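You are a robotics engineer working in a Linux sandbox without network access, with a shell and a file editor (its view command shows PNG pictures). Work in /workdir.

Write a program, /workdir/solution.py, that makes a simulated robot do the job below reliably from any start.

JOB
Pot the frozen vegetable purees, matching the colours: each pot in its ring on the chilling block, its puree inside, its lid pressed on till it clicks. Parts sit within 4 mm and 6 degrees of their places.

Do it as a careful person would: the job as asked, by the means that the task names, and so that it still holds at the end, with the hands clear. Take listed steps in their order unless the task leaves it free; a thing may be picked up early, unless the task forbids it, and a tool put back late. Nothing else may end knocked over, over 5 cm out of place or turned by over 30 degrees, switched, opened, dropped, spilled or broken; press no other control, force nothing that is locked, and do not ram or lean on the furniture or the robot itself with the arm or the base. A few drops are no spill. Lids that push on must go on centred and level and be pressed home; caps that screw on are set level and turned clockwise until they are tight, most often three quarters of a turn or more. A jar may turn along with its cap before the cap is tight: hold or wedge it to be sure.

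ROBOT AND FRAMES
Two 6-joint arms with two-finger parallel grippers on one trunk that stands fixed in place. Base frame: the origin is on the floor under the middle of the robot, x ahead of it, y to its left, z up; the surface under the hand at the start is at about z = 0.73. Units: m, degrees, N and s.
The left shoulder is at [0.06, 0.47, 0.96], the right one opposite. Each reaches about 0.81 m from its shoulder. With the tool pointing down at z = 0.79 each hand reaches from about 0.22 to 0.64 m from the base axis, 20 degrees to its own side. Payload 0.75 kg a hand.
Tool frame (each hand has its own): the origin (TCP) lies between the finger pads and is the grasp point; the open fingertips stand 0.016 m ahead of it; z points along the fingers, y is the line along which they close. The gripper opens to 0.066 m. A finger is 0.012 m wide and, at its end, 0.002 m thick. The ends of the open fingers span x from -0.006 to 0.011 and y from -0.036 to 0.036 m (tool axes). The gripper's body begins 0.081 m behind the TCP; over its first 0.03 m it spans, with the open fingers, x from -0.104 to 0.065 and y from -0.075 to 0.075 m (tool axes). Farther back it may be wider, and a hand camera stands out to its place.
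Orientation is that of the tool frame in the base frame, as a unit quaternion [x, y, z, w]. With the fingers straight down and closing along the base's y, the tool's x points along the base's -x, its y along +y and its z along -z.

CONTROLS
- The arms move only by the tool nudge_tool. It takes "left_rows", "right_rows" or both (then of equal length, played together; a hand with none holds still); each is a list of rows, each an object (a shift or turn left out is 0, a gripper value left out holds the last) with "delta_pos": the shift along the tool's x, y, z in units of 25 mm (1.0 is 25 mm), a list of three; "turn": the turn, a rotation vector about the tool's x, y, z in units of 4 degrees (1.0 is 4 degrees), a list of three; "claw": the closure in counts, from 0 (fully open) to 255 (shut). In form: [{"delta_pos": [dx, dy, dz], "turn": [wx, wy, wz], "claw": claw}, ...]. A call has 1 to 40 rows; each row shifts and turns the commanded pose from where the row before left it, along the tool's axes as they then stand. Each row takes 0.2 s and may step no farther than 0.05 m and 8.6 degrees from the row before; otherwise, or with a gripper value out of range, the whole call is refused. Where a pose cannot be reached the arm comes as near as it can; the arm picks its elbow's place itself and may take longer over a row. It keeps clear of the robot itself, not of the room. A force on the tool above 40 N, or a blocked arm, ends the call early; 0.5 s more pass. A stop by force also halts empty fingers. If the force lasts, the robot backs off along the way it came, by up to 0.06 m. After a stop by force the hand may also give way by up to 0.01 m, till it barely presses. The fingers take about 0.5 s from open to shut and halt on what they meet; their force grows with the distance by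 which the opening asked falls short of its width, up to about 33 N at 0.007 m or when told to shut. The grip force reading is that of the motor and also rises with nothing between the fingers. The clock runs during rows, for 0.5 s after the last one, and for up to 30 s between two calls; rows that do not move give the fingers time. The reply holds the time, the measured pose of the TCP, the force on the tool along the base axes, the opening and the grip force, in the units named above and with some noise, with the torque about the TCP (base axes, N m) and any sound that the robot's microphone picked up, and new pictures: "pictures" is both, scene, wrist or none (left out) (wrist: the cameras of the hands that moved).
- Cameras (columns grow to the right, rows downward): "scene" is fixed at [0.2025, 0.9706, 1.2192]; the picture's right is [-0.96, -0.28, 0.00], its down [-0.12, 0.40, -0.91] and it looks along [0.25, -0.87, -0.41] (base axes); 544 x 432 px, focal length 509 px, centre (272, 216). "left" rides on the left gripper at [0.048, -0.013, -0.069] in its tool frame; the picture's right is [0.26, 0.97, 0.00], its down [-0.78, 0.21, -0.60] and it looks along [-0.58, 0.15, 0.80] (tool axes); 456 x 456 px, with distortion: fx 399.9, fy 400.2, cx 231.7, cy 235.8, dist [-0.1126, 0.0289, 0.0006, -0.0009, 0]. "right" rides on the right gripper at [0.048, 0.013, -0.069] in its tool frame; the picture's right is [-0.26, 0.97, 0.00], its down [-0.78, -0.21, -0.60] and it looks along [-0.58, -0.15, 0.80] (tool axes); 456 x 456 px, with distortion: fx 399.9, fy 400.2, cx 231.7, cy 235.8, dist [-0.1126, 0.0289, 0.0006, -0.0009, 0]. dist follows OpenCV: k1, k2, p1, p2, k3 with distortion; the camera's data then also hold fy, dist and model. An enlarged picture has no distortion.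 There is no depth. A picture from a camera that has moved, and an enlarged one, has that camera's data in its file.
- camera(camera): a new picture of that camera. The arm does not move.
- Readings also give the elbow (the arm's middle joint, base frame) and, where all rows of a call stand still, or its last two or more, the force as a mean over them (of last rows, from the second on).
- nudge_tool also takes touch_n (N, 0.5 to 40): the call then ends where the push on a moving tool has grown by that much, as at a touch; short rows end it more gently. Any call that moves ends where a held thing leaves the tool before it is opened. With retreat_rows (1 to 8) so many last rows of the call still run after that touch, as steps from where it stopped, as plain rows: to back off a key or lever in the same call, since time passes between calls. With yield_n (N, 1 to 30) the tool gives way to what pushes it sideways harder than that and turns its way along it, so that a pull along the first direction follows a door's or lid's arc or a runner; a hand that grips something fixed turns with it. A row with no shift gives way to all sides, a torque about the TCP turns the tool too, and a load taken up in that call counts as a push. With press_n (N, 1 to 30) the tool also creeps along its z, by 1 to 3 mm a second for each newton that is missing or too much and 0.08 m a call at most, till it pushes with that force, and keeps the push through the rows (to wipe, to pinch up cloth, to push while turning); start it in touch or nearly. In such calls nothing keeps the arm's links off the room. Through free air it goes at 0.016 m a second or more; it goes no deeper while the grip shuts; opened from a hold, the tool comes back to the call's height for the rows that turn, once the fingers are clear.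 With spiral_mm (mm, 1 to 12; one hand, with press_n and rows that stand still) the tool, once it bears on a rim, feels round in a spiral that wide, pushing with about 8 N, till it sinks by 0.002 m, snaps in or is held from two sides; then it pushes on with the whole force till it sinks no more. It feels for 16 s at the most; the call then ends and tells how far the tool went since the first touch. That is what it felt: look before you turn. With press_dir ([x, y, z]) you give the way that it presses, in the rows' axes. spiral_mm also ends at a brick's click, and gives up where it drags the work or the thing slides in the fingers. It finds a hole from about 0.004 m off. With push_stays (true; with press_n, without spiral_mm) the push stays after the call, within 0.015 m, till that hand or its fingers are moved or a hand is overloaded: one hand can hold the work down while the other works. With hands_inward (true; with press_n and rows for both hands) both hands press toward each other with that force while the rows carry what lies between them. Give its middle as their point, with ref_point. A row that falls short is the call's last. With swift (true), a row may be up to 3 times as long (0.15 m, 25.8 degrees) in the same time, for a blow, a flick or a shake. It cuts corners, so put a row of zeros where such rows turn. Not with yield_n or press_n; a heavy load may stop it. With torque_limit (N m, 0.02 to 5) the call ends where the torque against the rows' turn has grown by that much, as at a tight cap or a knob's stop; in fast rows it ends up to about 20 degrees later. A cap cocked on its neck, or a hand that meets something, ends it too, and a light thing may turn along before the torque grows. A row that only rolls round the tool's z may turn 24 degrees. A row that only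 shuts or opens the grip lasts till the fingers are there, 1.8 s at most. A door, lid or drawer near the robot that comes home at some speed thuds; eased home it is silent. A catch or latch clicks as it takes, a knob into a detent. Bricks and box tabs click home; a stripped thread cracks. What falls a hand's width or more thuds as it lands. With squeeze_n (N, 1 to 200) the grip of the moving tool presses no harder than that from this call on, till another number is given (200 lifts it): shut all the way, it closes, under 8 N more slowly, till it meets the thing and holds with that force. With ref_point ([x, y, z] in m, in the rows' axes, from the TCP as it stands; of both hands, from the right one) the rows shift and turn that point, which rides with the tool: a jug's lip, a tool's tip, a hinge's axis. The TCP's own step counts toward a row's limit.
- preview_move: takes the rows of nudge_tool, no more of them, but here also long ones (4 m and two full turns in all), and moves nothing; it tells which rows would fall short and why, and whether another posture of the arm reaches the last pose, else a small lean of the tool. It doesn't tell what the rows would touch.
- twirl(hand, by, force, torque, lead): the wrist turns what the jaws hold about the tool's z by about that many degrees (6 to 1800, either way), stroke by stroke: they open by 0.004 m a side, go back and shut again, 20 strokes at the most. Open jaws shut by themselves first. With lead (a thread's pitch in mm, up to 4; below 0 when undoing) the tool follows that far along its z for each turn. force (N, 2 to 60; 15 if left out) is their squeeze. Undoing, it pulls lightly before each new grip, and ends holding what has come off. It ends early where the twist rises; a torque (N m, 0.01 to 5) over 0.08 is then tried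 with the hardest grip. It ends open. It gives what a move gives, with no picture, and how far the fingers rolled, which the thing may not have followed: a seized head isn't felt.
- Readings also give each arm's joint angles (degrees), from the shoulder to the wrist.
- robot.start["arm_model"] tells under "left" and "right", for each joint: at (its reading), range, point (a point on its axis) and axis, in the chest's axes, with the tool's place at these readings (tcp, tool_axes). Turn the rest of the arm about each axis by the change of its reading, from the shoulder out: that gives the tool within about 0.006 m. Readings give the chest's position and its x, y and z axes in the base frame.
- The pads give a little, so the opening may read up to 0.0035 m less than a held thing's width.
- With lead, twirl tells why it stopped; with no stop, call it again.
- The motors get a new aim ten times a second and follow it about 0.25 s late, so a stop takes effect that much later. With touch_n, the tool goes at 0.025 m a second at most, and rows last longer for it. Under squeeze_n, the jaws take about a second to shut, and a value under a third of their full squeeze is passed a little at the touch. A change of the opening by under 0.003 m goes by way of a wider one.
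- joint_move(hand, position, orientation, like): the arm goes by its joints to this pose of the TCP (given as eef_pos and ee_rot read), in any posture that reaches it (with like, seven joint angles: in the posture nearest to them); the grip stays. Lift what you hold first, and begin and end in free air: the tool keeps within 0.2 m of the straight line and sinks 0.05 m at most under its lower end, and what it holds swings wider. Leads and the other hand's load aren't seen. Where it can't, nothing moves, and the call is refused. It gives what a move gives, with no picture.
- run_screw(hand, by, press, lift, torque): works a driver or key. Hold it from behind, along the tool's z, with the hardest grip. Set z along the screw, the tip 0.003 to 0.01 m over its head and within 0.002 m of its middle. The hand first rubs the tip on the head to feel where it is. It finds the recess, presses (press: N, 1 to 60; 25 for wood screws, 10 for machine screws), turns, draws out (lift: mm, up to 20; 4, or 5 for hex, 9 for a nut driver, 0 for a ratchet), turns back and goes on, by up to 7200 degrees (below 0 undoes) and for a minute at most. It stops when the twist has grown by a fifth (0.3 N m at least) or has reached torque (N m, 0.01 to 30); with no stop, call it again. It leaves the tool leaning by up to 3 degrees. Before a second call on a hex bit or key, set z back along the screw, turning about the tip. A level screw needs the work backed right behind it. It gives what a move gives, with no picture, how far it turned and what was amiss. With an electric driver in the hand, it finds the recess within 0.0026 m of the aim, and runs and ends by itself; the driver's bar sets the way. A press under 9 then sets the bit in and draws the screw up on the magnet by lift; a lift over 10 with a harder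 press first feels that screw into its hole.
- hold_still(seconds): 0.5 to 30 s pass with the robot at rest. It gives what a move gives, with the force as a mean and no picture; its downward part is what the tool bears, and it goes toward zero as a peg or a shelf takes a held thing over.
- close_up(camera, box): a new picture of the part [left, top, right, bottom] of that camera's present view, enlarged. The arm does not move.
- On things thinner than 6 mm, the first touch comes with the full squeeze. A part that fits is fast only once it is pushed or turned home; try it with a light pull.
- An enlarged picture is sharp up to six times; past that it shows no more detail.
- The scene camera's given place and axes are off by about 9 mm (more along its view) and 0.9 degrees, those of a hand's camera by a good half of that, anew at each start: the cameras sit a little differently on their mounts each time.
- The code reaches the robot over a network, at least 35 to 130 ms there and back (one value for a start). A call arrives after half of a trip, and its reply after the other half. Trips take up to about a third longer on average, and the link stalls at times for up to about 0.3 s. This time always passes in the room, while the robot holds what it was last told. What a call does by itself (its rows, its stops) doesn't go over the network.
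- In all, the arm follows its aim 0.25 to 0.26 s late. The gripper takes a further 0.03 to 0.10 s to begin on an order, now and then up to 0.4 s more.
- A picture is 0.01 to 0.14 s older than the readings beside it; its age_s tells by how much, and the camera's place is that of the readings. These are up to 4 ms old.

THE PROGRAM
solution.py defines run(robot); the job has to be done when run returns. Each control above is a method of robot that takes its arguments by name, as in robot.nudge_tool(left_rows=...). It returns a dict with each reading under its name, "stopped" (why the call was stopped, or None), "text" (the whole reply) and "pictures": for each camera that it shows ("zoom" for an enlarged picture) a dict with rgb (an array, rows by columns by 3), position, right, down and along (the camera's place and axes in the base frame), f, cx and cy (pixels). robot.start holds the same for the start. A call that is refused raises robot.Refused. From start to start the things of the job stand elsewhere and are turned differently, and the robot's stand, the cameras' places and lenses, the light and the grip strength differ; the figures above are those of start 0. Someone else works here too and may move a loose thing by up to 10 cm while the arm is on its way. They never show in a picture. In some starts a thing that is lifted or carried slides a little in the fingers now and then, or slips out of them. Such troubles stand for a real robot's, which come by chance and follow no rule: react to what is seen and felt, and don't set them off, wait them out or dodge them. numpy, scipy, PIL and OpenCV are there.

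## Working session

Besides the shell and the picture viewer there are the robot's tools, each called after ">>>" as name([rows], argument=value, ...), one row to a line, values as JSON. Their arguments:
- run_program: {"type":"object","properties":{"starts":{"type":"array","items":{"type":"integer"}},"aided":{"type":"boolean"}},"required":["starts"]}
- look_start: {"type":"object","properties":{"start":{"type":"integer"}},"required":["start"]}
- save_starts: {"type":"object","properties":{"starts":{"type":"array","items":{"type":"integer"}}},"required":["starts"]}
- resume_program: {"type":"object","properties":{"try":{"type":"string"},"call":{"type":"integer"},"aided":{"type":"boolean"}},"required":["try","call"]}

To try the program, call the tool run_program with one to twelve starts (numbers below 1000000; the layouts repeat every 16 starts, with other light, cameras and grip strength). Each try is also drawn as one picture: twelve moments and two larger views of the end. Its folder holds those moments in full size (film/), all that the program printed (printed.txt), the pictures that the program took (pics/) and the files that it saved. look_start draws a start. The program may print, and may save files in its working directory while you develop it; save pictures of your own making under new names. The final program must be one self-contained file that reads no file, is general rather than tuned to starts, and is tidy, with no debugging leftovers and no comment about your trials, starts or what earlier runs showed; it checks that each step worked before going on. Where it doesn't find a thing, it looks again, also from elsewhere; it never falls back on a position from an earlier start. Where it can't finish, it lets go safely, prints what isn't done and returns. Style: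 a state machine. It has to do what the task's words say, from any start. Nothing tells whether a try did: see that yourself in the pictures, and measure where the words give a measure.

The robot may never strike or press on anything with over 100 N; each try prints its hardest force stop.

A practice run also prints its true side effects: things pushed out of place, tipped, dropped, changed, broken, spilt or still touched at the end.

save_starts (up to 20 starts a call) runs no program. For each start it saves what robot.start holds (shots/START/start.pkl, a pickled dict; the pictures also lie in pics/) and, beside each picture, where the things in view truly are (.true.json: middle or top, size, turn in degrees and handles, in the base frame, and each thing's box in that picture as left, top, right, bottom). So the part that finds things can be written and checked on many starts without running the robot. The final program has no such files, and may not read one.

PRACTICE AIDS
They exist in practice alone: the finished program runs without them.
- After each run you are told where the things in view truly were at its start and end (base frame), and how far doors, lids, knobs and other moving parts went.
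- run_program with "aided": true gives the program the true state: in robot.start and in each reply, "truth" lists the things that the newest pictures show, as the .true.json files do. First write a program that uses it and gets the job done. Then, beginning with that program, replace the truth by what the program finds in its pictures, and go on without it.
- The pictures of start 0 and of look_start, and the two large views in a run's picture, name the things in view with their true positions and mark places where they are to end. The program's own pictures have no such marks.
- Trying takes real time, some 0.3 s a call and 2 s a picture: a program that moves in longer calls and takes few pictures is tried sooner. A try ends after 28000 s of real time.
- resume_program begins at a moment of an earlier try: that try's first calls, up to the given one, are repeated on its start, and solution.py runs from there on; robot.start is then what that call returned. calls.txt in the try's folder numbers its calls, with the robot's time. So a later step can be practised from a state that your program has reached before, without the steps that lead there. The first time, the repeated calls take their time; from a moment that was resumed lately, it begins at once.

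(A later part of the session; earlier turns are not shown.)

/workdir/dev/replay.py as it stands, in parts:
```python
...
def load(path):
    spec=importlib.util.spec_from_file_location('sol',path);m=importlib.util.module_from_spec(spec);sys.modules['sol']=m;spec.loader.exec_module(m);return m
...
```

View /workdir/runs/024_start70/film.png

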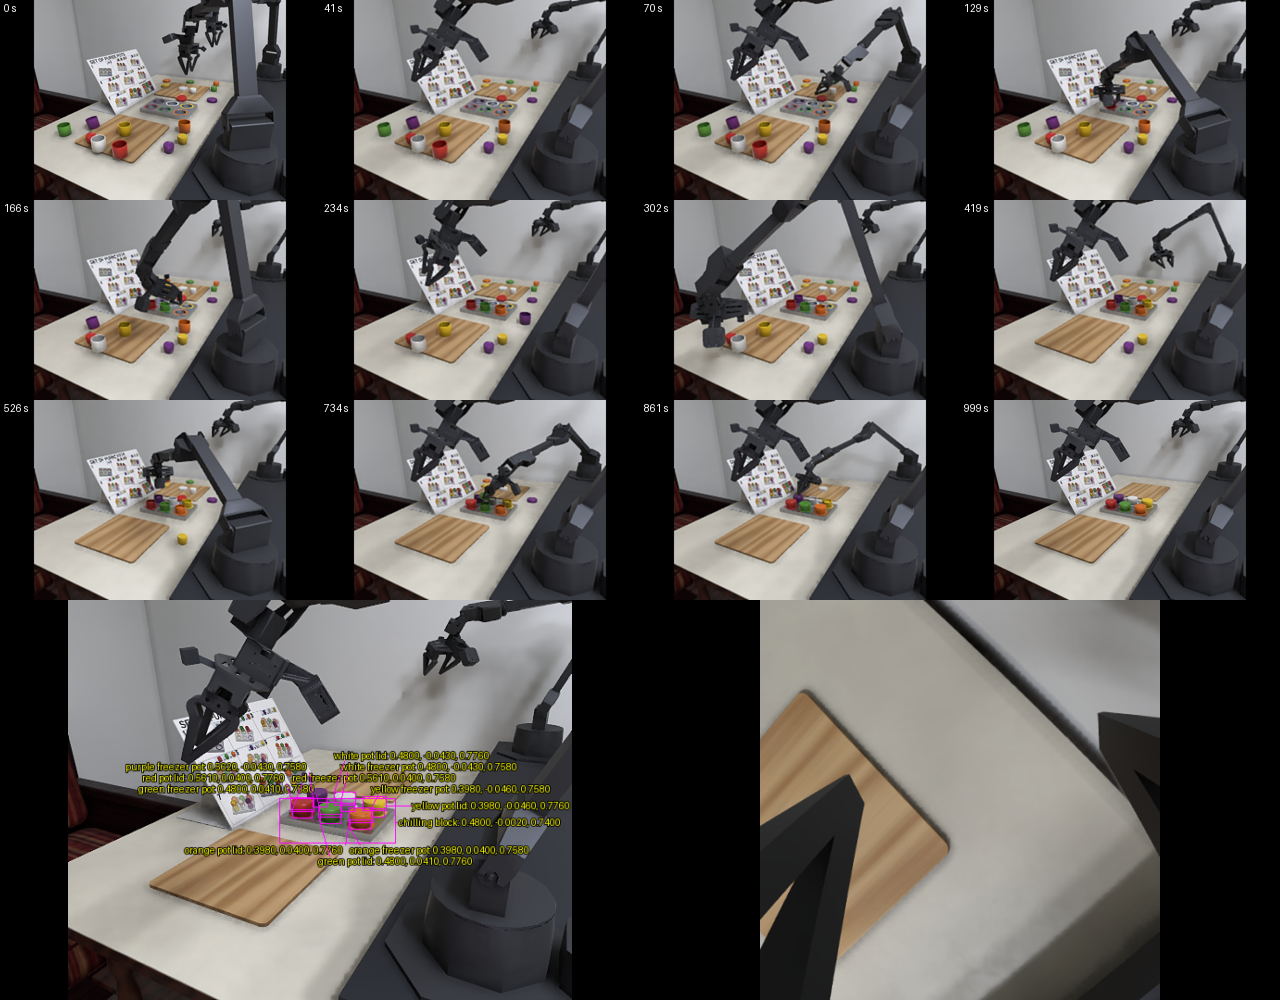

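```bash
cd /workdir && ls && wc -l src/*.py && cat build.sh && cat src/g_job.py
```

```text
__pycache__
build.sh
dev
m.py
mos.py
pics
runs
shots
snaps
solution.py
src
src024
src_014
src_020
start0
tab.py
v
views
  287 src/a_base.py
  215 src/b_view.py
  344 src/c_scene.py
  257 src/d_hand.py
  153 src/e_bench.py
  181 src/f_plan.py
  472 src/g_job.py
 1909 total
#!/bin/bash
# build.sh            -> final file;  build.sh dev [extra.py] -> with recording (and another run())
cd /workdir; cat src/[a-z]_*.py > dev/lib.py
cp dev/lib.py solution.py; echo "def note(*a): pass" >> dev/lib.py
if [ "$1" = dev ]; then
  [ -n "$2" ] && cat "$2" >> solution.py
  cat dev/rec.py | sed 1d >> solution.py; echo "run = recorded(run)" >> solution.py
fi
python3 -m py_compile solution.py


# ---------------------------------------------------------------- the job

class State(Enum):
    SURVEY = auto()
    CHOOSE = auto()
    SEARCH = auto()
    APPROACH = auto()
    GRASP = auto()
    CARRY = auto()
    AIM = auto()
    INSERT = auto()
    HOOK = auto()
    PRESS = auto()
    CENTRE = auto()
    SET_ASIDE = auto()
    VERIFY = auto()
    RECOVER = auto()
    FIND_BLOCK = auto()
    INSPECT = auto()
    DONE = auto()


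class OutOfReach(Trouble):
    """No hand can get to where it is wanted."""


# Places of the hand for looking over the table: distance from the shoulder and outward bearing in degrees.
SURVEY_STATIONS = ((0.34, 12), (0.58, 7), (0.62, -3), (0.62, -18), (0.62, -38), (0.62, -62), (0.34, -20))
SEARCH_PLACES = [np.array([x, y, BOARD_Z]) for x in (0.27, 0.43, 0.59, 0.74) for y in np.arange(-0.54, 0.55, 0.18)
                 if card_distance(np.array([x, y, TABLE_Z])) > 0]
CARRY_Z = 0.812    # of a carried part's underside
PUREE_DROP_Z = 0.771  # of a puree's underside when it is let go, with the fingertips well over the pot's rim
LOOK_Z = 0.96      # of the camera for a close look
MOST_SETBACKS = 12  # for any one part
SNAGS_PER_HOLD = 2  # after more, the part is set aside and grasped anew
CENTRED = 0.0012    # a closed pot this near the middle of its ring has its puree within 4 mm of it too


class Job:
    """The state machine. Each state's method does one step, checks it, and returns the next state."""

    def __init__(self, robot):
        self.robot = robot
        self.calibration = Calibration()
        self.bench = Bench(self.calibration)
        self.hands = [Hand(robot, side, self.calibration) for side in SHOULDERS]
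        self.hand = None    # the one at work; the other is parked
        self.shape, self.colour = None, None  # of the part in work
        self.move = None
        self.origin = None  # the part in work as it stood
        self.held = None    # the same in tool axes, while the hand holds it
        self.snags = 0      # setbacks since it was taken
        self.clicked = set()  # names of lids
        self.centrings = Counter()
        self.block_misses = 0
        self.setbacks = Counter()
        self.blocked = {}    # name: how many parts were seated when no hand could take it
        self.shunned = defaultdict(list)  # name: poses of the hand at which something went wrong

    @property
    def name(self):
        return name_of(self.shape, self.colour) if self.shape else "survey"

    def run(self):
        state = State.SURVEY
        while state is not State.DONE and sum(self.setbacks.values()) < 8 * MOST_SETBACKS:
            try:
                state = getattr(self, state.name.lower())()
            except (Trouble, self.robot.Refused) as trouble:
                print(f"{self.name}, {state.name.lower()}: {trouble}")
                self.setbacks[self.name] += 1
                state = State.RECOVER
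            for hand in self.hands:
                if hand.clicked and self.shape is LID:
                    self.clicked.add(self.name)
                hand.clicked = False
        self.finish()

    # ---- helpers

    @property
    def seat(self):
        """The part in work as deep in its seat as the hand takes it."""
        return self.bench.goal(self.shape, self.colour, PUREE_DROP_Z if self.shape is PUREE else self.shape.seat_z)

    @property
    def hold(self):
        """The hold that the hand is posed by: a lid is dipped, and a part is set aside as it hangs."""
        if not self.move.to_seat:
            return replace(self.held, axis=self.move.hold.axis)
        return self.held.turned(about_y(-LID_DIP) @ self.held.axis) if self.shape is LID else self.held

    def planner(self):
        return Planner(self.bench, (self.name, name_of(POT, self.colour)), self.shunned[self.name])

    @staticmethod
    def station(hand, distance, azimuth, z=1.06):
        angle = azimuth * DEG * hand.outward
        position = SHOULDERS[hand.side] * [1, 1, 0] + [distance * np.cos(angle), distance * np.sin(angle), z]
        return position, leaning(angle + 20 * DEG * hand.outward, 34 * DEG)

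    def use(self, hand):
        """Parks the other hand, if that one was at work."""
        if self.hand not in (None, hand):
            self.hand.travel(self.station(self.hand, *SURVEY_STATIONS[0]))
        self.hand = hand

    def take_handiest(self, option, hands):
        """Sets the hand to work whose option, a cost and a way of doing something, is best; returns that way."""
        cost, way, hand = min(((*option(hand), hand) for hand in hands), key=lambda o: o[0] + 3 * (o[2] is not self.hand))
        if cost == np.inf:
            raise OutOfReach("no hand can get there")
        self.use(hand)
        return way

    def look(self):
        """A view in which what the hand holds counts as being in the way."""
        view = self.hand.look()
        return view.without([self.held.moved(view.pose).body(0.002)]) if self.held else view

    def observe(self, target, eye_z=LOOK_Z, hands=None, near=None, unlike=()):
        """Takes the handiest camera over a place and returns its view."""
        planner, laden = Planner(self.bench, shunned=[*self.shunned[self.name], *unlike]), self.held is not None
        pose = self.take_handiest(lambda hand: planner.viewpoint(hand, target, eye_z, near, laden),
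                                  [self.hand] if laden else hands or self.hands)
        self.hand.travel(pose, None if laden else FULL_OPENING)
        return self.look()

    def check_block(self, view, *hidden):
        found = self.bench.track_block(view.without(part.body(0.002) for part in hidden))
        view.set_pose(self.calibration.true_pose(view.side, view.reading))
        self.block_misses = 0 if found else self.block_misses + 1
        if not found:
            raise Trouble("the block is not where it was")

    def check_hold(self):
        """Measures how the part sits in the fingers; returns the view."""
        if not self.hand.grips(self.shape):
            raise Trouble("the part has left the fingers")
        view = self.hand.look()
        margin = None if self.shape is PUREE else 8  # a held puree does not show how it leans
        expected = self.held.moved(view.pose)
        sighting = find_part(view, expected, 0.003, margin, least=0.6) or find_part(view, expected, 0.015, margin, least=0.45)
        if sighting is None:
            raise Trouble("the part does not show between the fingers")
        hold = sighting.part.relative_to(view.pose)
        note("  hold", (hold.middle - self.held.middle) * 1000, angle_between(hold.axis, self.held.axis) / DEG, sighting.quality)
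        self.held = hold
        return view

    def take_aim(self):
        """Measures the hold and, over the block, the block's place, in one picture."""
        view = self.check_hold()
        if self.move.to_seat:
            self.check_block(view, self.held.moved(view.pose))

    def pose_over_goal(self, foot_z, beyond=0.0):
        """The hand's pose that has the held part over its goal, or so far beyond it, with its underside at this height."""
        goal = self.bench.goal(self.shape, self.colour, foot_z) if self.move.to_seat else self.move.goal
        rise = 0.0 if self.move.to_seat else foot_z - goal.foot[2]
        position, tool = hand_pose(self.hold, goal, self.move.heading)
        return position + about_z(self.move.heading) @ [beyond, 0, rise], tool

    def lower_to(self, foot_z, beyond=0.0, **limits):
        """Lowers the held part over its goal; returns how far above that height it stays."""
        short = self.hand.lower(self.pose_over_goal(foot_z, beyond), self.held.foot, **limits)
        note("lower", self.hand.miss(self.pose_over_goal(foot_z, beyond), self.held.foot) @ about_z(self.move.heading) * 1000, self.hand.reply[f"{self.hand.side}_force"])
        return short

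    def close_on_part(self):
        """Finds the part once more from just above, and shuts the fingers on it."""
        hand, move, shape = self.hand, self.move, self.shape
        hand.travel(raised(hand_pose(move.hold, self.origin, move.heading), 0.06, self.origin.axis))
        sighting = find_part(hand.look(), self.origin, 0.012)
        if sighting is None:
            raise Trouble("it does not show under the hand")
        note("  hover", (sighting.part.middle - self.origin.middle) * 1000, sighting.quality)
        self.origin = sighting.part
        pose = hand_pose(move.hold, self.origin, move.heading)
        hand.line_up(raised(pose, shape.height - shape.grip_height + 0.008, self.origin.axis), 0.002)
        if hand.lower(pose) > 0.004:
            raise Trouble("the fingers met something on the way down")
        note("  down", hand.miss(pose) * 1000, hand.joints / DEG)
        hold = self.origin.relative_to(hand.pose)
        hand.set_fingers(0.0)
        if not hand.grips(shape):
            raise Trouble("the fingers did not close on it")
        self.held, self.snags = replace(hold, middle=hold.middle * [1, 0, 1], axis=unit(hold.axis * [1, 0, 1])), 0

    def let_go(self):
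        """Lowers what the hand holds until it rests on something, and opens the fingers."""
        hand = self.hand
        lowest = raised(hand.pose, TABLE_Z - self.held.moved(hand.pose).foot[2])
        for gap in np.r_[hand.miss(lowest)[2] - 0.01:0:-0.01, 0]:
            if hand.lower(raised(lowest, gap)) > 0.005:
                break
        self.release()

    def release(self):
        self.bench.last_seen[self.name], self.held = self.held.moved(self.hand.pose).middle, None
        self.hand.set_fingers(FULL_OPENING)
        self.hand.glide(raised(self.hand.pose, 0.06))

    # ---- states

    def survey(self):
        """Looks over the table with each hand, finding its camera's mount, the block and the parts."""
        again = self.setbacks["survey"]
        self.calibration.forget()
        for hand in self.hands:
            hand.jump(self.station(hand, *SURVEY_STATIONS[0]))
        self.hand, shots = None, []
        for hand in self.hands:
            self.use(hand)
            pictures = []
            for distance, azimuth in SURVEY_STATIONS:
                hand.travel(self.station(hand, distance - 0.02 * again, azimuth - 5 * again), FULL_OPENING)
                pictures.append(hand.picture())
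            hand.mount, support = locate_camera([hand.view(picture) for picture in pictures], hand.given_mount)
            if support < 0.7:
                raise Trouble("the fingers do not show clearly")
            if not any([self.bench.find_block(hand.view(picture), not self.calibration.block.any()) for picture in pictures]):
                raise Trouble("the block does not show")
            for eye_z, turn in ((1.04, 15), (0.97, 70), (0.92, 25)):
                middle = on_block(self.calibration.block, np.zeros(3))
                near = inverse(hand.side, (middle, leaning(bearing(hand.side, middle) + turn * DEG * hand.outward, 0.7)))
                hand.travel(Planner(self.bench).viewpoint(hand, middle, eye_z, near)[1])
                pictures.append(hand.picture())
                if not self.bench.find_block(hand.view(pictures[-1]), anew=False):
                    self.check_block(hand.view(pictures[-1]))
            shots += [(hand, picture) for picture in pictures]
        views = [hand.view(picture) for hand, picture in shots]
        self.bench.read_rings(views)
        self.bench.update(views)
        note("survey", self.calibration.block, len(self.bench.loose))
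        return State.CHOOSE

    def choose(self):
        """Picks the next part in the card's order: the pots, then the purees, then the lids."""
        for (stage, self.shape), self.colour in product(enumerate(SHAPES), COLOURS):
            ready = stage == 0 or name_of(SHAPES[stage - 1], self.colour) in self.bench.seated
            waits = self.blocked.get(self.name) == len(self.bench.seated) or self.setbacks[self.name] >= MOST_SETBACKS
            if ready and not waits and self.name not in self.bench.seated:
                return State.APPROACH if self.name in self.bench.loose else State.SEARCH
        return State.INSPECT

    def search(self):
        """Looks for a missing part: in its seat if it was near there, where it was last seen, and all over the table."""
        last = self.bench.last_seen.get(self.name)
        if last is not None and flat_distance(last, self.seat.middle) < 0.08:
            if self.bench.confirm(self.look_at_seat(self.shape), self.shape, self.colour):
                return State.VERIFY
        height = 1.05 - 0.03 * (self.setbacks[self.name] % 3)
        looks = [] if last is None else [(np.r_[last[:2], BOARD_Z], eye_z) for eye_z in (height, LOOK_Z)]
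        places = list(SEARCH_PLACES)
        while places:
            anchor = self.hand.pose[0] if not looks else looks[-1][0] if last is None else (looks[-1][0] + 2 * last) / 3
            looks.append((places.pop(int(np.argmin([flat_distance(place, anchor) for place in places]))), height))
        taken = []
        for place, eye_z in looks:
            with suppress(OutOfReach):
                if self.name in self.bench.update([self.observe(place, eye_z, unlike=taken[-1:])]):
                    return State.CHOOSE
                taken.append(self.hand.pose)
        self.setbacks[self.name] += MOST_SETBACKS // 2
        raise Trouble("it is nowhere to be seen")

    def approach(self):
        """Looks closely at the part and its neighbours, and plans its move by what shows."""
        part = self.bench.loose[self.name]
        idea = self.planner().sketch(self.hands, part, self.seat)
        if idea.cost < np.inf:
            view = self.observe(part.face, hands=[idea.hand], near=idea.hand.joints_for(hand_pose(idea.hold, part, idea.heading)))
        else:
            view = self.observe(part.face)
        if self.name not in self.bench.update([view]) and not self.bench.refind(view, part, 0.015):
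            del self.bench.loose[self.name]
            raise Trouble("it is not where it was")
        self.origin, planner = self.bench.loose[self.name], self.planner()
        self.move = planner.plan(self.hand, self.hands, self.origin, self.seat)
        if self.move.cost < np.inf:
            note("plan", self.name, self.origin.middle, (self.origin.middle - part.middle) * 1000, "tilt", self.origin.tilt / DEG, self.hand.side, self.move.cost,
                 "lean", angle_between(self.move.hold.axis, -UP) / DEG, self.move.heading / DEG, self.move.to_seat or self.move.goal.middle)
            return State.GRASP
        if planner.sketch([hand for hand in self.hands if hand is not self.hand], self.origin, self.seat).cost < np.inf:
            raise Trouble("this hand cannot take it")
        self.blocked[self.name] = len(self.bench.seated)
        note("!!! blocked", self.name, self.origin.middle, self.origin.axis)
        return State.CHOOSE

    def grasp(self):
        """Takes the part and lifts it."""
        self.close_on_part()
        del self.bench.loose[self.name]
        self.hand.glide(raised(self.hand.pose, max(CARRY_Z - self.origin.foot[2], 0.03)))
        self.check_hold()
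        return State.CARRY

    def carry(self):
        """Takes the part over its goal; after a setback, by way of a fresh look at its seat."""
        if self.move.to_seat:
            if self.setbacks[self.name]:
                self.look_at_seat(self.shape)
            self.move.goal = self.seat
        cost, self.move.heading = self.planner().best_heading(self.hand, self.hold, self.move.goal)
        if cost == np.inf:
            self.snags = max(self.snags, SNAGS_PER_HOLD)
            raise Trouble("it cannot be set down as it is held")
        self.hand.travel(self.pose_over_goal(CARRY_Z))
        return State.AIM

    def aim(self):
        """Lines the part up just over its goal, by fresh pictures."""
        to_seat = self.move.to_seat
        entry_z = self.shape.entry_z if to_seat else self.move.goal.foot[2]
        beyond = -LID_SHORT if to_seat and self.shape is LID else 0.0
        self.calibration.loosen_block(0.0006)
        self.take_aim()
        self.hand.glide(self.pose_over_goal(entry_z + 0.012, beyond))
        self.take_aim()
        self.hand.line_up(self.pose_over_goal(entry_z + 0.004, beyond), 0.0012 if to_seat else 0.003, self.held.foot)
        note("lined", self.hand.miss(self.pose_over_goal(entry_z + 0.004, beyond), self.held.foot) * 1000, self.hand.joints / DEG)
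        return State.SET_ASIDE if not to_seat else State.HOOK if self.shape is LID else State.INSERT

    def insert(self):
        """Lowers a pot into its ring, or a puree into its pot's mouth, and lets go."""
        shape = self.shape
        release_z = shape.seat_z
        if shape is PUREE:
            grip_height = (FINGER_CORNER - self.held.foot) @ self.held.axis
            release_z = PUREE_DROP_Z + np.clip(shape.grip_height - grip_height, -0.002, 0.006)
        if self.lower_to(shape.entry_z - 0.007) > 0.0045 or self.lower_to(release_z) > 0.0045:
            raise Trouble("it does not go down all the way")
        self.release()
        return State.VERIFY

    def hook(self):
        """Hooks a lid's low edge over the rim and slips it on, as far as the pot can give way in its ring, and lets go."""
        play = RING_INNER - POT.radius - self.bench.off_centre(self.seat) @ about_z(self.move.heading)[:, 0]
        self.calibration.loosen_block(0.001)
        self.lower_to(RIM_Z - 0.004, -LID_SHORT, tries=2)
        if self.lower_to(RIM_Z - 0.009, play + 0.0005, tries=6, step=0.005) > 0.005:
            raise Trouble("it does not slip over the rim")
        self.hand.ease_off()
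        self.release()
        return State.VERIFY

    def press(self):
        """Presses a lid that sits level on its pot with the shut fingertips, until it clicks."""
        planner = self.planner()
        pose = self.take_handiest(lambda hand: planner.pressing(hand, self.origin), self.hands)
        self.hand.travel(raised(pose, 0.03), opening=0.0)
        self.hand.line_up(raised(pose, 0.008), 0.002)
        self.hand.lower(raised(pose, 0.002), tries=2)
        self.calibration.loosen_block(0.001)
        note("  touch", self.hand.miss(pose) * 1000)
        self.hand.push((17, 27))
        if not self.hand.clicked:
            raise Trouble("it did not click")
        return State.VERIFY

    def centre(self):
        """Takes a closed pot by its lid and, without lifting it, slides it to the middle of its ring."""
        self.centrings[self.name] += 1
        planner = self.planner()
        self.move = self.take_handiest(lambda hand: ((move := planner.leg(hand, self.origin, self.origin)).cost, move), self.hands)
        self.close_on_part()
        try:
            self.take_aim()
            for _ in range(6):
                miss = self.bench.off_centre(self.held.moved(self.hand.pose))
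                note("  centre", miss * 1000)
                if np.linalg.norm(miss) < 0.0005:
                    break
                self.hand.inch(miss)
        finally:
            self.release()
        return State.VERIFY

    def set_aside(self):
        if self.lower_to(self.move.goal.foot[2]) > 0.015:
            raise Trouble("it does not go down all the way")
        self.bench.note(self.move.goal)
        self.release()
        return State.CHOOSE

    def look_at_seat(self, shape):
        """Looks at a seat, and measures the block and any open pot there."""
        seat = self.bench.goal(shape, self.colour, shape.seat_z)
        view = self.observe(seat.top)
        self.check_block(view, seat)
        if self.held and shape is not POT and not self.bench.measure_pot(view, self.colour):
            raise Trouble("its pot does not show")
        return view

    def verify(self):
        """Checks by a slanting look, or by two, that the part sits where it belongs."""
        for _ in range(2):
            view = self.look_at_seat(self.shape)
            self.origin = self.bench.confirm(view, self.shape, self.colour)
            if self.origin is None:
                self.shunned[self.name].append(self.hand.pose)
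            elif self.shape is LID and self.name not in self.clicked:
                return State.PRESS
            else:
                self.bench.seat(self.origin)
                centred = self.shape is not LID or np.linalg.norm(self.bench.off_centre(self.origin)) < CENTRED
                return State.CHOOSE if centred or self.centrings[self.name] >= 2 else State.CENTRE
        self.bench.refind(view, self.bench.goal(self.shape, self.colour, self.shape.entry_z - 0.005), 0.03)
        raise Trouble("it does not sit in its place")

    def recover(self):
        """Gets the hand out of the work and decides how to go on."""
        if self.shape is None:
            return State.SURVEY if self.setbacks["survey"] < 5 else State.DONE
        hand, self.snags = self.hand, self.snags + 1
        self.shunned[self.name].append(hand.pose)
        if self.held is not None and not hand.grips(self.shape):
            self.held, self.bench.last_seen[self.name] = None, hand.pose[0]
        if self.held is not None and self.snags > 2 * SNAGS_PER_HOLD + 1:
            self.let_go()
        hand.glide(raised(hand.pose, max(0.86 - hand.pose[0][2], 0.01)), opening=None if self.held else FULL_OPENING)
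        hand.jump(raised(hand.pose, 0.01))
        if self.block_misses > 1:
            return State.FIND_BLOCK
        if self.held is None:
            return State.CHOOSE
        if self.snags > SNAGS_PER_HOLD:
            self.move.to_seat = False
            self.move.goal = self.planner().spot_for(hand, self.hold, self.hands, self.seat) or self.origin
        return State.CARRY

    def find_block(self):
        """Looks for the block from high above, first where it stood and then around that place."""
        middle = on_block(self.calibration.block, np.zeros(3))
        for place in middle + np.vstack([np.zeros(3), circle(0.07, count=5)]):
            with suppress(OutOfReach):
                if self.bench.find_block(self.observe(place, 1.08), anew=True, least=0.4):
                    self.block_misses = 0
                    return State.CARRY if self.held else State.CHOOSE
        raise Trouble("the block does not show")

    def inspect(self):
        """Looks once more at each lid, and strikes off any that three looks do not show in its place."""
        self.shape, view = LID, None
        for self.colour in COLOURS:
            looks = 0
            while self.name in self.bench.seated and not (view and self.bench.confirm(view, LID, self.colour)):
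                if looks == 3:
                    del self.bench.seated[self.name]
                    self.setbacks[self.name] = MOST_SETBACKS
                    break
                view, looks = self.look_at_seat(LID), looks + 1
                self.shunned[self.name].append(self.hand.pose)
        return State.DONE

    def finish(self):
        """Lets go of anything held, parks the hand and tells what is not done."""
        with suppress(Trouble, self.robot.Refused):
            if self.held:
                self.let_go()
        with suppress(Trouble, self.robot.Refused):
            self.use(None)
        undone = [name_of(shape, colour) for shape, colour in product(SHAPES, COLOURS)
                  if name_of(shape, colour) not in self.bench.seated]
        print("Not done: " + ", ".join(undone) if undone else "All six pots are filled and their lids have clicked.")


def run(robot):
    Job(robot).run()
```

```bash
cd /workdir && cat src/e_bench.py && cat dev/r_end.py
```

```text
# ---------------------------------------------------------------- what is known of the table

def name_of(shape, colour):
    return f"{colour} {shape.name}"


class Bench:
    """The block with its coloured rings, the parts seated on it, and the loose parts."""

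    def __init__(self, calibration):
        self.calibration = calibration
        self.rings = {}      # colour: centre in the block's axes
        self.seated = {}     # name: part in the block's axes
        self.loose = {}      # name: part
        self.last_seen = {}  # name: place

    @property
    def block_pose(self):
        x, y, yaw = self.calibration.block
        return np.array([x, y, 0.0]), about_z(yaw)

    def block_distance(self, points):
        position, axes = self.block_pose
        return box_distance((points - position) @ axes, 0.0, BLOCK_HALF)

    def parts(self):
        return [*self.loose.values(), *(part.moved(self.block_pose) for part in self.seated.values())]

    def goal(self, shape, colour, foot_z):
        """A part over its ring or, if that holds its pot already, over the pot."""
        pot = self.seated.get(name_of(POT, colour))
        x, y, _ = pot.middle if pot else self.rings[colour]
        z = foot_z + (np.clip(pot.foot[2] - POT.seat_z, -0.002, 0.002) if pot else 0.0)
        return Part(shape, np.array([x, y, z + shape.height / 2]), colour=colour).moved(self.block_pose)

    def off_centre(self, part):
        """How far, in a level plane, a part is from the middle of its ring."""
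        return (part.middle - on_block(self.calibration.block, self.rings[part.colour])) * [1, 1, 0]

    def note(self, part):
        self.loose[part.name] = part.settled()
        self.last_seen[part.name] = part.middle

    def seat(self, part):
        self.loose.pop(part.name, None)
        self.seated[part.name] = part.relative_to(self.block_pose)
        self.last_seen[part.name] = part.middle

    def track_block(self, view, start=None, least=0.6):
        """Refines the calibration by the rings in a picture. False if they are not where they should be."""
        bare = view.without(part.body(0.002) for part in self.parts())
        expected, spread = self.calibration.expect(view.side, view.reading)
        if start is None:
            fit = fit_block(bare, expected, spread, (8, 5, 3, 2, 2))
        else:
            fit = fit_block(bare, expected, spread, (12, 10, 8, 5, 3, 2, 2), np.r_[expected[:6], start])
        if fit.seen["rings"] < 0.06:
            return start is None
        surprise = (fit.values - expected) @ np.linalg.solve(spread, fit.values - expected)
        note("  block", fit.seen["rings"], fit.support["rings"], surprise, (fit.values - expected)[6:] * 1000)
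        if fit.support["rings"] < least or surprise > 150:
            return False
        self.calibration.absorb(view.side, view.reading, fit.values, fit.spread)
        view.set_pose(self.calibration.true_pose(view.side, view.reading))
        return True

    def find_block(self, view, anew, least=0.6):
        """Looks for the block anywhere in a picture. False if it does not show well."""
        guess, score = spot_block(view)
        if score < least:
            return False
        yaw = self.calibration.block[2]
        guess[2] = yaw + (guess[2] - yaw + np.pi / 2) % np.pi - np.pi / 2
        known = self.calibration.state.copy(), self.calibration.spread.copy()
        if anew:
            self.calibration.release_block(guess)
        found = self.track_block(view, guess, 0.75 if anew else 0.6)
        if not found:
            self.calibration.state, self.calibration.spread = known
        return found

    def read_rings(self, views):
        band = circle((RING_OUTER + RING_INNER) / 2)
        costs = []
        for centre in RING_CENTRES:
            samples = [view.colours(on_block(self.calibration.block, centre + band)) for view in views]
            costs.append(np.mean([colour_costs(colours) for colours in samples if len(colours) > 20], axis=0))
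        self.rings = {COLOURS[colour]: RING_CENTRES[ring] for ring, colour in zip(*linear_sum_assignment(costs))}

    def on_table(self, place):
        return self.block_distance(place) > 0 and card_distance(np.r_[place[:2], TABLE_Z]) > -0.01

    def update(self, views):
        """Notes the loose parts that these pictures show, and returns their names."""
        things = one_each([s for view in views for s in spot_parts(view, (TABLE_Z + BOARD_Z) / 2, self.on_table)])
        seen = []
        for shape in SHAPES:
            mine = [s for s in things if s.part.shape is shape]
            colours = [colour for colour in COLOURS if name_of(shape, colour) not in self.seated]
            costs = np.array([[self.doubt(s, colour) for colour in colours] for s in mine]).reshape(len(mine), len(colours))
            for row, column in zip(*linear_sum_assignment(np.minimum(costs, 12))):
                if costs[row, column] < 12:
                    part = replace(mine[row].part, colour=colours[column])
                    self.note(part)
                    seen.append(part.name)
        return seen

    def refind(self, view, guess, within):
        """Notes a loose part afresh if it shows near the guess, in its colour."""
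        sighting = find_part(view, guess, within, margin=3, least=0.62)
        if sighting is None:
            return False
        colours = skin(view, sighting.part)
        if len(colours) < 30 or colour_costs(colours)[COLOURS.index(guess.colour)] > 6:
            return False
        self.note(sighting.part)
        return True

    def doubt(self, sighting, colour):
        """How much speaks against a sighting being the part of this colour."""
        known = self.loose.get(name_of(sighting.part.shape, colour))
        elsewhere = known is not None and flat_distance(known.middle, sighting.part.middle) > 0.025
        return sighting.costs[COLOURS.index(colour)] + (8 + 8 * elsewhere) * max(0.9 - sighting.quality, 0) + 6 * elsewhere

    def measure_pot(self, view, colour):
        """Notes afresh where an open pot stands in its ring. False if it does not show there."""
        known = self.goal(POT, colour, POT.seat_z)
        sighting = find_part(view, replace(known, shape=FILLED_POT), 0.005, least=0.7)
        if sighting is not None:
            note("  pot", (sighting.part.middle - known.middle) * 1000, sighting.quality)
            self.seat(replace(sighting.part, shape=POT))
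        return sighting is not None

    def confirm(self, view, shape, colour):
        """The part as a slanting view shows it in its seat, or None if it does not sit there."""
        is_open = shape is not POT and self.measure_pot(view, colour)
        seat = self.goal(shape, colour, shape.seat_z)
        if is_open or shape is PUREE:
            return seat if is_open and shape is PUREE and circle_support(view, seat.top, PUREE.marks[0][0]) > 0.68 else None
        sighting = find_part(view, seat, 0.008, margin=8)
        if sighting is None:
            return None
        part = sighting.part
        note("confirm", part.name, (part.middle - seat.middle) * 1000, part.tilt / DEG, sighting.quality)
        if part.tilt > 6 * DEG or abs(part.middle[2] - seat.middle[2]) > 0.005:
            return None
        if shape is LID:  # its height is better known than measured
            ray = part.top - view.eye
            part = part.shifted(ray * (CLOSED_Z - part.top[2]) / ray[2])
        note("  off", self.off_centre(part) * 1000)
        return part if np.linalg.norm(self.off_centre(part)) < 0.004 else None
"""r_end.py RUN.. : true offsets of pots and purees from their rings, last seen (aided)"""
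from replay import *
import lib as m
def go(run,verbose=False):
    log=load_log(f'/workdir/runs/{run}/log.pkl');T={};hist=[]
    for i,(n,k,r) in enumerate(log):
        if not isinstance(r,str): T.update({t['name']:t for t in r.get('truth',[])});hist.append(dict(T))
    snap=pickle.load(open('/workdir/snaps/%s.pkl'%(run if log[0][2]['time']<1 else open(f'/workdir/runs/{run}/notes.txt').readline().split()[2]),'rb'))
    d=snap[max(snap)][2];yaw=d['cal'][0][-1];out=[]
    def off(T,name):
        t=T.get(tname(name));b=T['chilling block']
        return ((np.array(t['centre'])-b['centre'])@m.about_z(yaw+(b['yaw']*m.DEG-yaw+np.pi/2)%np.pi-np.pi/2)-d['rings'][name.split()[0]])[:2]*1000 if t else np.full(2,np.nan)
    first=next(T for T in hist if 'chilling block' in T)
    print(run,'block',first['chilling block']['centre'],T['chilling block']['centre'],first['chilling block'].get('yaw'),T['chilling block'].get('yaw'),'%.1f'%(yaw/m.DEG))
    for c in m.COLOURS:
        o=[off(T,c+' '+k) for k in('pot','puree')];out.append(np.linalg.norm(o,axis=1))
        if verbose: print('  %-7s'%c,*[off(hist[3],c+' '+k) for k in('pot','puree')],'->',*o,out[-1])
    if not verbose: print('   pot',np.array(out)[:,0],'puree',np.array(out)[:,1])
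    return out
if __name__=='__main__':
    np.set_printoptions(formatter={'float':lambda x:'%4.1f'%x})
    O=np.vstack([go(r,len(sys.argv)==2) for r in sys.argv[1:]]);print(np.nanmean(O,0),np.nanmax(O,0),(O[:,1]>3.5).sum(),len(O))
```

```bash
cd /workdir && ls runs | tail -15 && ls shots | head && python3 -c "
import json,glob
f=sorted(glob.glob('shots/*/*.true.json')+glob.glob('pics/*.true.json')+glob.glob('shots/*/pics/*.true.json'))
print(len(f),f[:3])
d=json.load(open(f[0]))
print(json.dumps(d)[:2500])
"; ls runs/024_start66 runs/024_start66/film
```

```text
023_start61
023_start62
023_start63
024_start64
024_start65
024_start66
024_start67
024_start68
024_start69
024_start70
024_start71
024_start72
024_start73
024_start74
024_start75
0
1
10
11
12
13
14
15
2
3
48 ['shots/0/pics/000_left.true.json', 'shots/0/pics/000_right.true.json', 'shots/0/pics/000_scene.true.json']
{"time_s": 0.0, "things": [{"name": "chilling block", "centre": [0.53, 0.0, 0.74], "size": [0.25, 0.17, 0.02], "yaw": -90.0, "tilt": 0, "foot_top_z": [0.73, 0.75], "box": [-13, 82, 216, 270]}, {"name": "orange freezer pot", "centre": [0.632, 0.284, 0.761], "size": [0.051, 0.051, 0.044], "yaw": 42.0, "tilt": 0, "foot_top_z": [0.739, 0.783], "box": [282, 277, 328, 328]}, {"name": "frozen carrot puree", "centre": [0.4, 0.077, 0.745], "size": [0.039, 0.039, 0.031], "yaw": 176.0, "tilt": 0, "foot_top_z": [0.73, 0.761], "box": [149, 54, 196, 106]}, {"name": "green freezer pot", "centre": [0.754, 0.276, 0.752], "size": [0.051, 0.051, 0.044], "yaw": 87.0, "tilt": 0, "foot_top_z": [0.73, 0.774], "box": [249, 331, 289, 376]}, {"name": "frozen pea puree", "centre": [0.595, -0.341, 0.754], "size": [0.039, 0.039, 0.031], "yaw": 99.0, "tilt": 0, "foot_top_z": [0.739, 0.77]}, {"name": "red freezer pot", "centre":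 [0.599, 0.197, 0.761], "size": [0.051, 0.051, 0.044], "yaw": -46.0, "tilt": 0, "foot_top_z": [0.739, 0.783], "box": [224, 247, 270, 304]}, {"name": "frozen tomato puree", "centre": [0.418, 0.227, 0.754], "size": [0.039, 0.039, 0.031], "yaw": 103.0, "tilt": 0, "foot_top_z": [0.739, 0.77], "box": [303, 114, 350, 162]}, {"name": "yellow freezer pot", "centre": [0.565, 0.383, 0.761], "size": [0.051, 0.051, 0.044], "yaw": -5.0, "tilt": 0, "foot_top_z": [0.739, 0.783]}, {"name": "frozen pumpkin puree", "centre": [0.493, 0.484, 0.745], "size": [0.039, 0.039, 0.031], "yaw": -127.0, "tilt": 0, "foot_top_z": [0.73, 0.761], "box": [464, 219, 476, 249]}, {"name": "white freezer pot", "centre": [0.682, 0.457, 0.757], "size": [0.051, 0.051, 0.044], "yaw": -99.0, "tilt": 15, "foot_top_z": [0.727, 0.788]}, {"name": "frozen potato puree", "centre": [0.503, -0.422, 0.754], "size": [0.039, 0.039, 0.031], "yaw": 104.0, "tilt": 0, "foot_top_z": [0.739, 0.77]}, {"name": "purple freezer pot", "centre": [0.374, 0.324, 0.757], "size": [0.051, 0.051, 0.044], "yaw": 33.0, "tilt": 16, "foot_top_z": [0.727, 0.788], "box": [398, 91, 473, 152]}, {"name": "frozen beetroot puree", "centre": [0.323, 0.006, 0.745], "size": [0.039, 0.039, 0.031], "yaw": -178.0, "tilt": 0, "foot_top_z": [0.73, 0.761]}, {"name": "orange pot lid", "centre": [0.669, -0.468, 0.742], "size": [0.058, 0.057, 0.016], "yaw": 18.0, "tilt": 10, "foot_top_z": [0.73, 0.755]}, {"name": "green pot lid", "centre": [0.398, -0.15, 0.743], "size": [0.058, 0.057, 0.016], "yaw": 175.0, "tilt": 11, "foot_top_z": [0.728, 0.757]}, {"name"
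runs/024_start66:
calls.txt
film
film.png
log.pkl
notes.txt
pics
printed.txt
solution.py

runs/024_start66/film:
00_0s.png
01_37s.png
02_74s.png
03_127s.png
04_194s.png
05_288s.png
06_397s.png
07_556s.png
08_778s.png
09_917s.png
10_1080s.png
11_1235s.png
```

```bash
cd /workdir && grep -n -E "off|centre|confirm.*lid" runs/024_start66/notes.txt | tail -40; cd dev; python3 r_end.py 024_start66; python3 r_end.py 024_start69; python3 r_end.py 024_start74
```

```text
320:[552]   centre [ 1.5 -1.4  0. ]
321:[553]   centre [ 1.6 -1.4  0. ]
322:[554]   centre [ 0.669 -0.279  0.   ]
323:[555]   centre [ 0.495 -0.172  0.   ]
324:[556]   centre [-0.867  0.815  0.   ]
325:[557]   centre [-0.407  0.38   0.   ]
327:[562] confirm orange lid [ 0.804  0.254 -0.219] 0.04 0.73
328:[562]   off [-0.247  0.466  0.   ]
341:[590] confirm purple lid [-0.2  0.3  1.7] 0.15 0.79
342:[590]   off [0.  1.3 0. ]
347:[599] confirm purple lid [-1.4 -0.8  0.5] 0.16 0.86
348:[599]   off [-1.3 -0.3  0. ]
353:[605]   centre [-0.694  0.     0.   ]
354:[606]   centre [-0.272  0.423  0.   ]
355:[607]   centre [-0.265  0.549  0.   ]
356:[608]   centre [-0.177  0.561  0.   ]
357:[609]   centre [-0.076  0.561  0.   ]
358:[610]   centre [-0.076  0.561  0.   ]
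360:[615] confirm purple lid [-0.23   0.264  0.618] 0.11 0.82
361:[615]   off [0.016 0.877 0.   ]
374:[639] confirm white lid [0.3 0.9 3. ] 0.13 0.68
375:[639]   off [0.7 2.3 0. ]
380:[648] confirm white lid [-0.3 -0.4  1.5] 0.09 0.72
381:[648]   off [0.092 0.439 0.   ]
394:[674] confirm yellow lid [ 1.3 -0.7  1.8] 0.09 0.77
395:[674]   off [1.3 1.5 0. ]
400:[684] confirm yellow lid [-0.6  0.3 -3.1] 0.31 0.79
401:[684]   off [-0.77   0.845  0.   ]
403:[686] confirm red lid [-0.9  0.3 -4. ] 0.15 0.76
404:[686]   off [-0.399 -0.194  0.   ]
405:[686] confirm green lid [ 0.522 -0.866 -0.007] 0.59 0.73
406:[686]   off [-0.461 -0.341  0.   ]
407:[686] confirm orange lid [ 0.3 -1.6 -1.1] 0.07 0.72
408:[686]   off [-0.459  0.819  0.   ]
409:[686] confirm purple lid [ 0.495  0.389 -0.718] 3.06 0.74
410:[686]   off [0.427 0.535 0.   ]
412:[688] confirm white lid [-0.5  0.8 -1.3] 0.33 0.75
413:[688]   off [-0.356  0.713  0.   ]
414:[688] confirm yellow lid [-0.4 -2.9  0.4] 0.25 0.76
415:[688]   off [-0.391 -0.047  0.   ]
024_start66 block [0.554, 0.015, 0.74] [0.555, 0.015, 0.74] -88.0 -88.0 -88.1
  red     [-342.5 -73.0] [-303.3 48.7] -> [ 1.2 -1.0] [ 1.1 -3.0] [ 1.5  3.2]
  green   [-502.2 45.5] [469.2 -274.6] -> [ 1.4 -1.1] [ 3.4 -1.2] [ 1.8  3.6]
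  orange  [-219.3 -339.8] [57.0 -193.3] -> [ 0.7 -0.2] [ 0.6 -2.2] [ 0.7  2.3]
  purple  [-287.7 -136.8] [-485.2 -63.9] -> [-1.7 -0.7] [-4.7  0.4] [ 1.9  4.7]
  white   [-325.0 247.6] [-13.7 -177.6] -> [-0.5  0.1] [-1.5 -0.9] [ 0.5  1.7]
  yellow  [-213.6 137.5] [-386.6 23.5] -> [-0.2 -0.0] [-1.3 -2.0] [ 0.2  2.4]
[ 1.1  3.0] [ 1.9  4.7] 2 6
024_start69 block [0.553, 0.009, 0.74] [0.553, 0.009, 0.74] -97.0 -97.0 82.1
  red     [546.1 228.0] [581.5 37.9] -> [-0.2 -0.3] [ 0.8 -0.1] [ 0.3  0.9]
  green   [296.1 -129.1] [-232.1 192.9] -> [-0.8 -0.3] [-0.6 -2.3] [ 0.9  2.4]
  orange  [206.7 43.3] [-11.6 204.9] -> [-1.4 -1.4] [-4.5 -0.7] [ 2.0  4.6]
  purple  [211.8 240.8] [39.2 177.3] -> [ 1.5  0.4] [ 0.5  0.3] [ 1.6  0.6]
  white   [391.8 -172.3] [-176.2 -67.8] -> [-0.2  0.2] [-1.3  1.1] [ 0.3  1.7]
  yellow  [113.1 56.5] [236.1 252.9] -> [-0.6 -1.8] [-1.3 -3.9] [ 1.9  4.2]
[ 1.2  2.4] [ 2.0  4.6] 2 6
024_start74 block [0.53, 0.0, 0.74] [0.53, 0.0, 0.74] -90.0 -90.0 -89.6
  red     [-590.3 -36.1] [-469.3 55.9] -> [-0.3 -0.1] [ 1.7  0.9] [ 0.3  1.9]
  green   [-489.0 -186.1] [402.0 199.9] -> [ 0.0 -0.1] [ 0.0  0.9] [ 0.1  0.9]
  orange  [-229.7 -87.1] [545.3 -114.1] -> [ 1.3 -0.1] [ 1.3 -1.1] [ 1.3  1.7]
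  purple  [-387.3 172.1] [-483.3 -8.9] -> [-1.3  1.1] [-4.3  1.1] [ 1.7  4.4]
  white   [-400.0 260.1] [42.0 -127.9] -> [-0.0  0.1] [-1.0  0.1] [ 0.1  1.0]
  yellow  [-219.7 -112.9] [-67.7 -172.9] -> [ 0.3  0.1] [-0.7  0.1] [ 0.3  0.7]
[ 0.6  1.8] [ 1.7  4.4] 1 6
```

View /workdir/runs/024_start66/film.png

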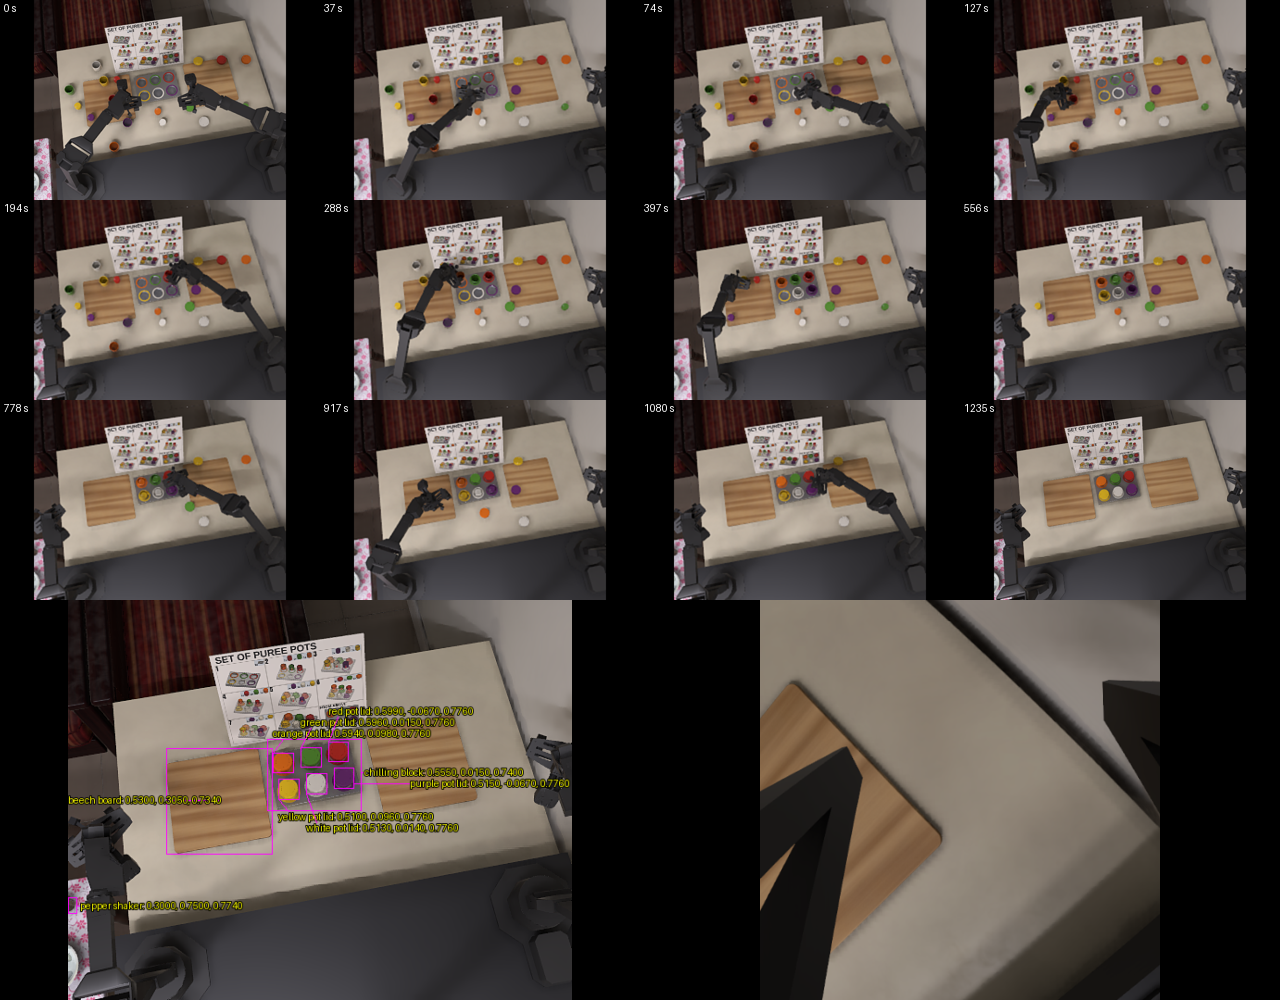

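```bash
cd /workdir && ls start0 start0/pics; cat runs/024_start66/printed.txt | tail; ls pics | head
```

```text
start0:
pics

start0/pics:
000_left.json
000_left.png
000_right.json
000_right.png
000_scene.json
000_scene.png
[690] !!! All six pots are filled and their lids have clicked. | real 1312 s, cpu 94 s, calls 690
```

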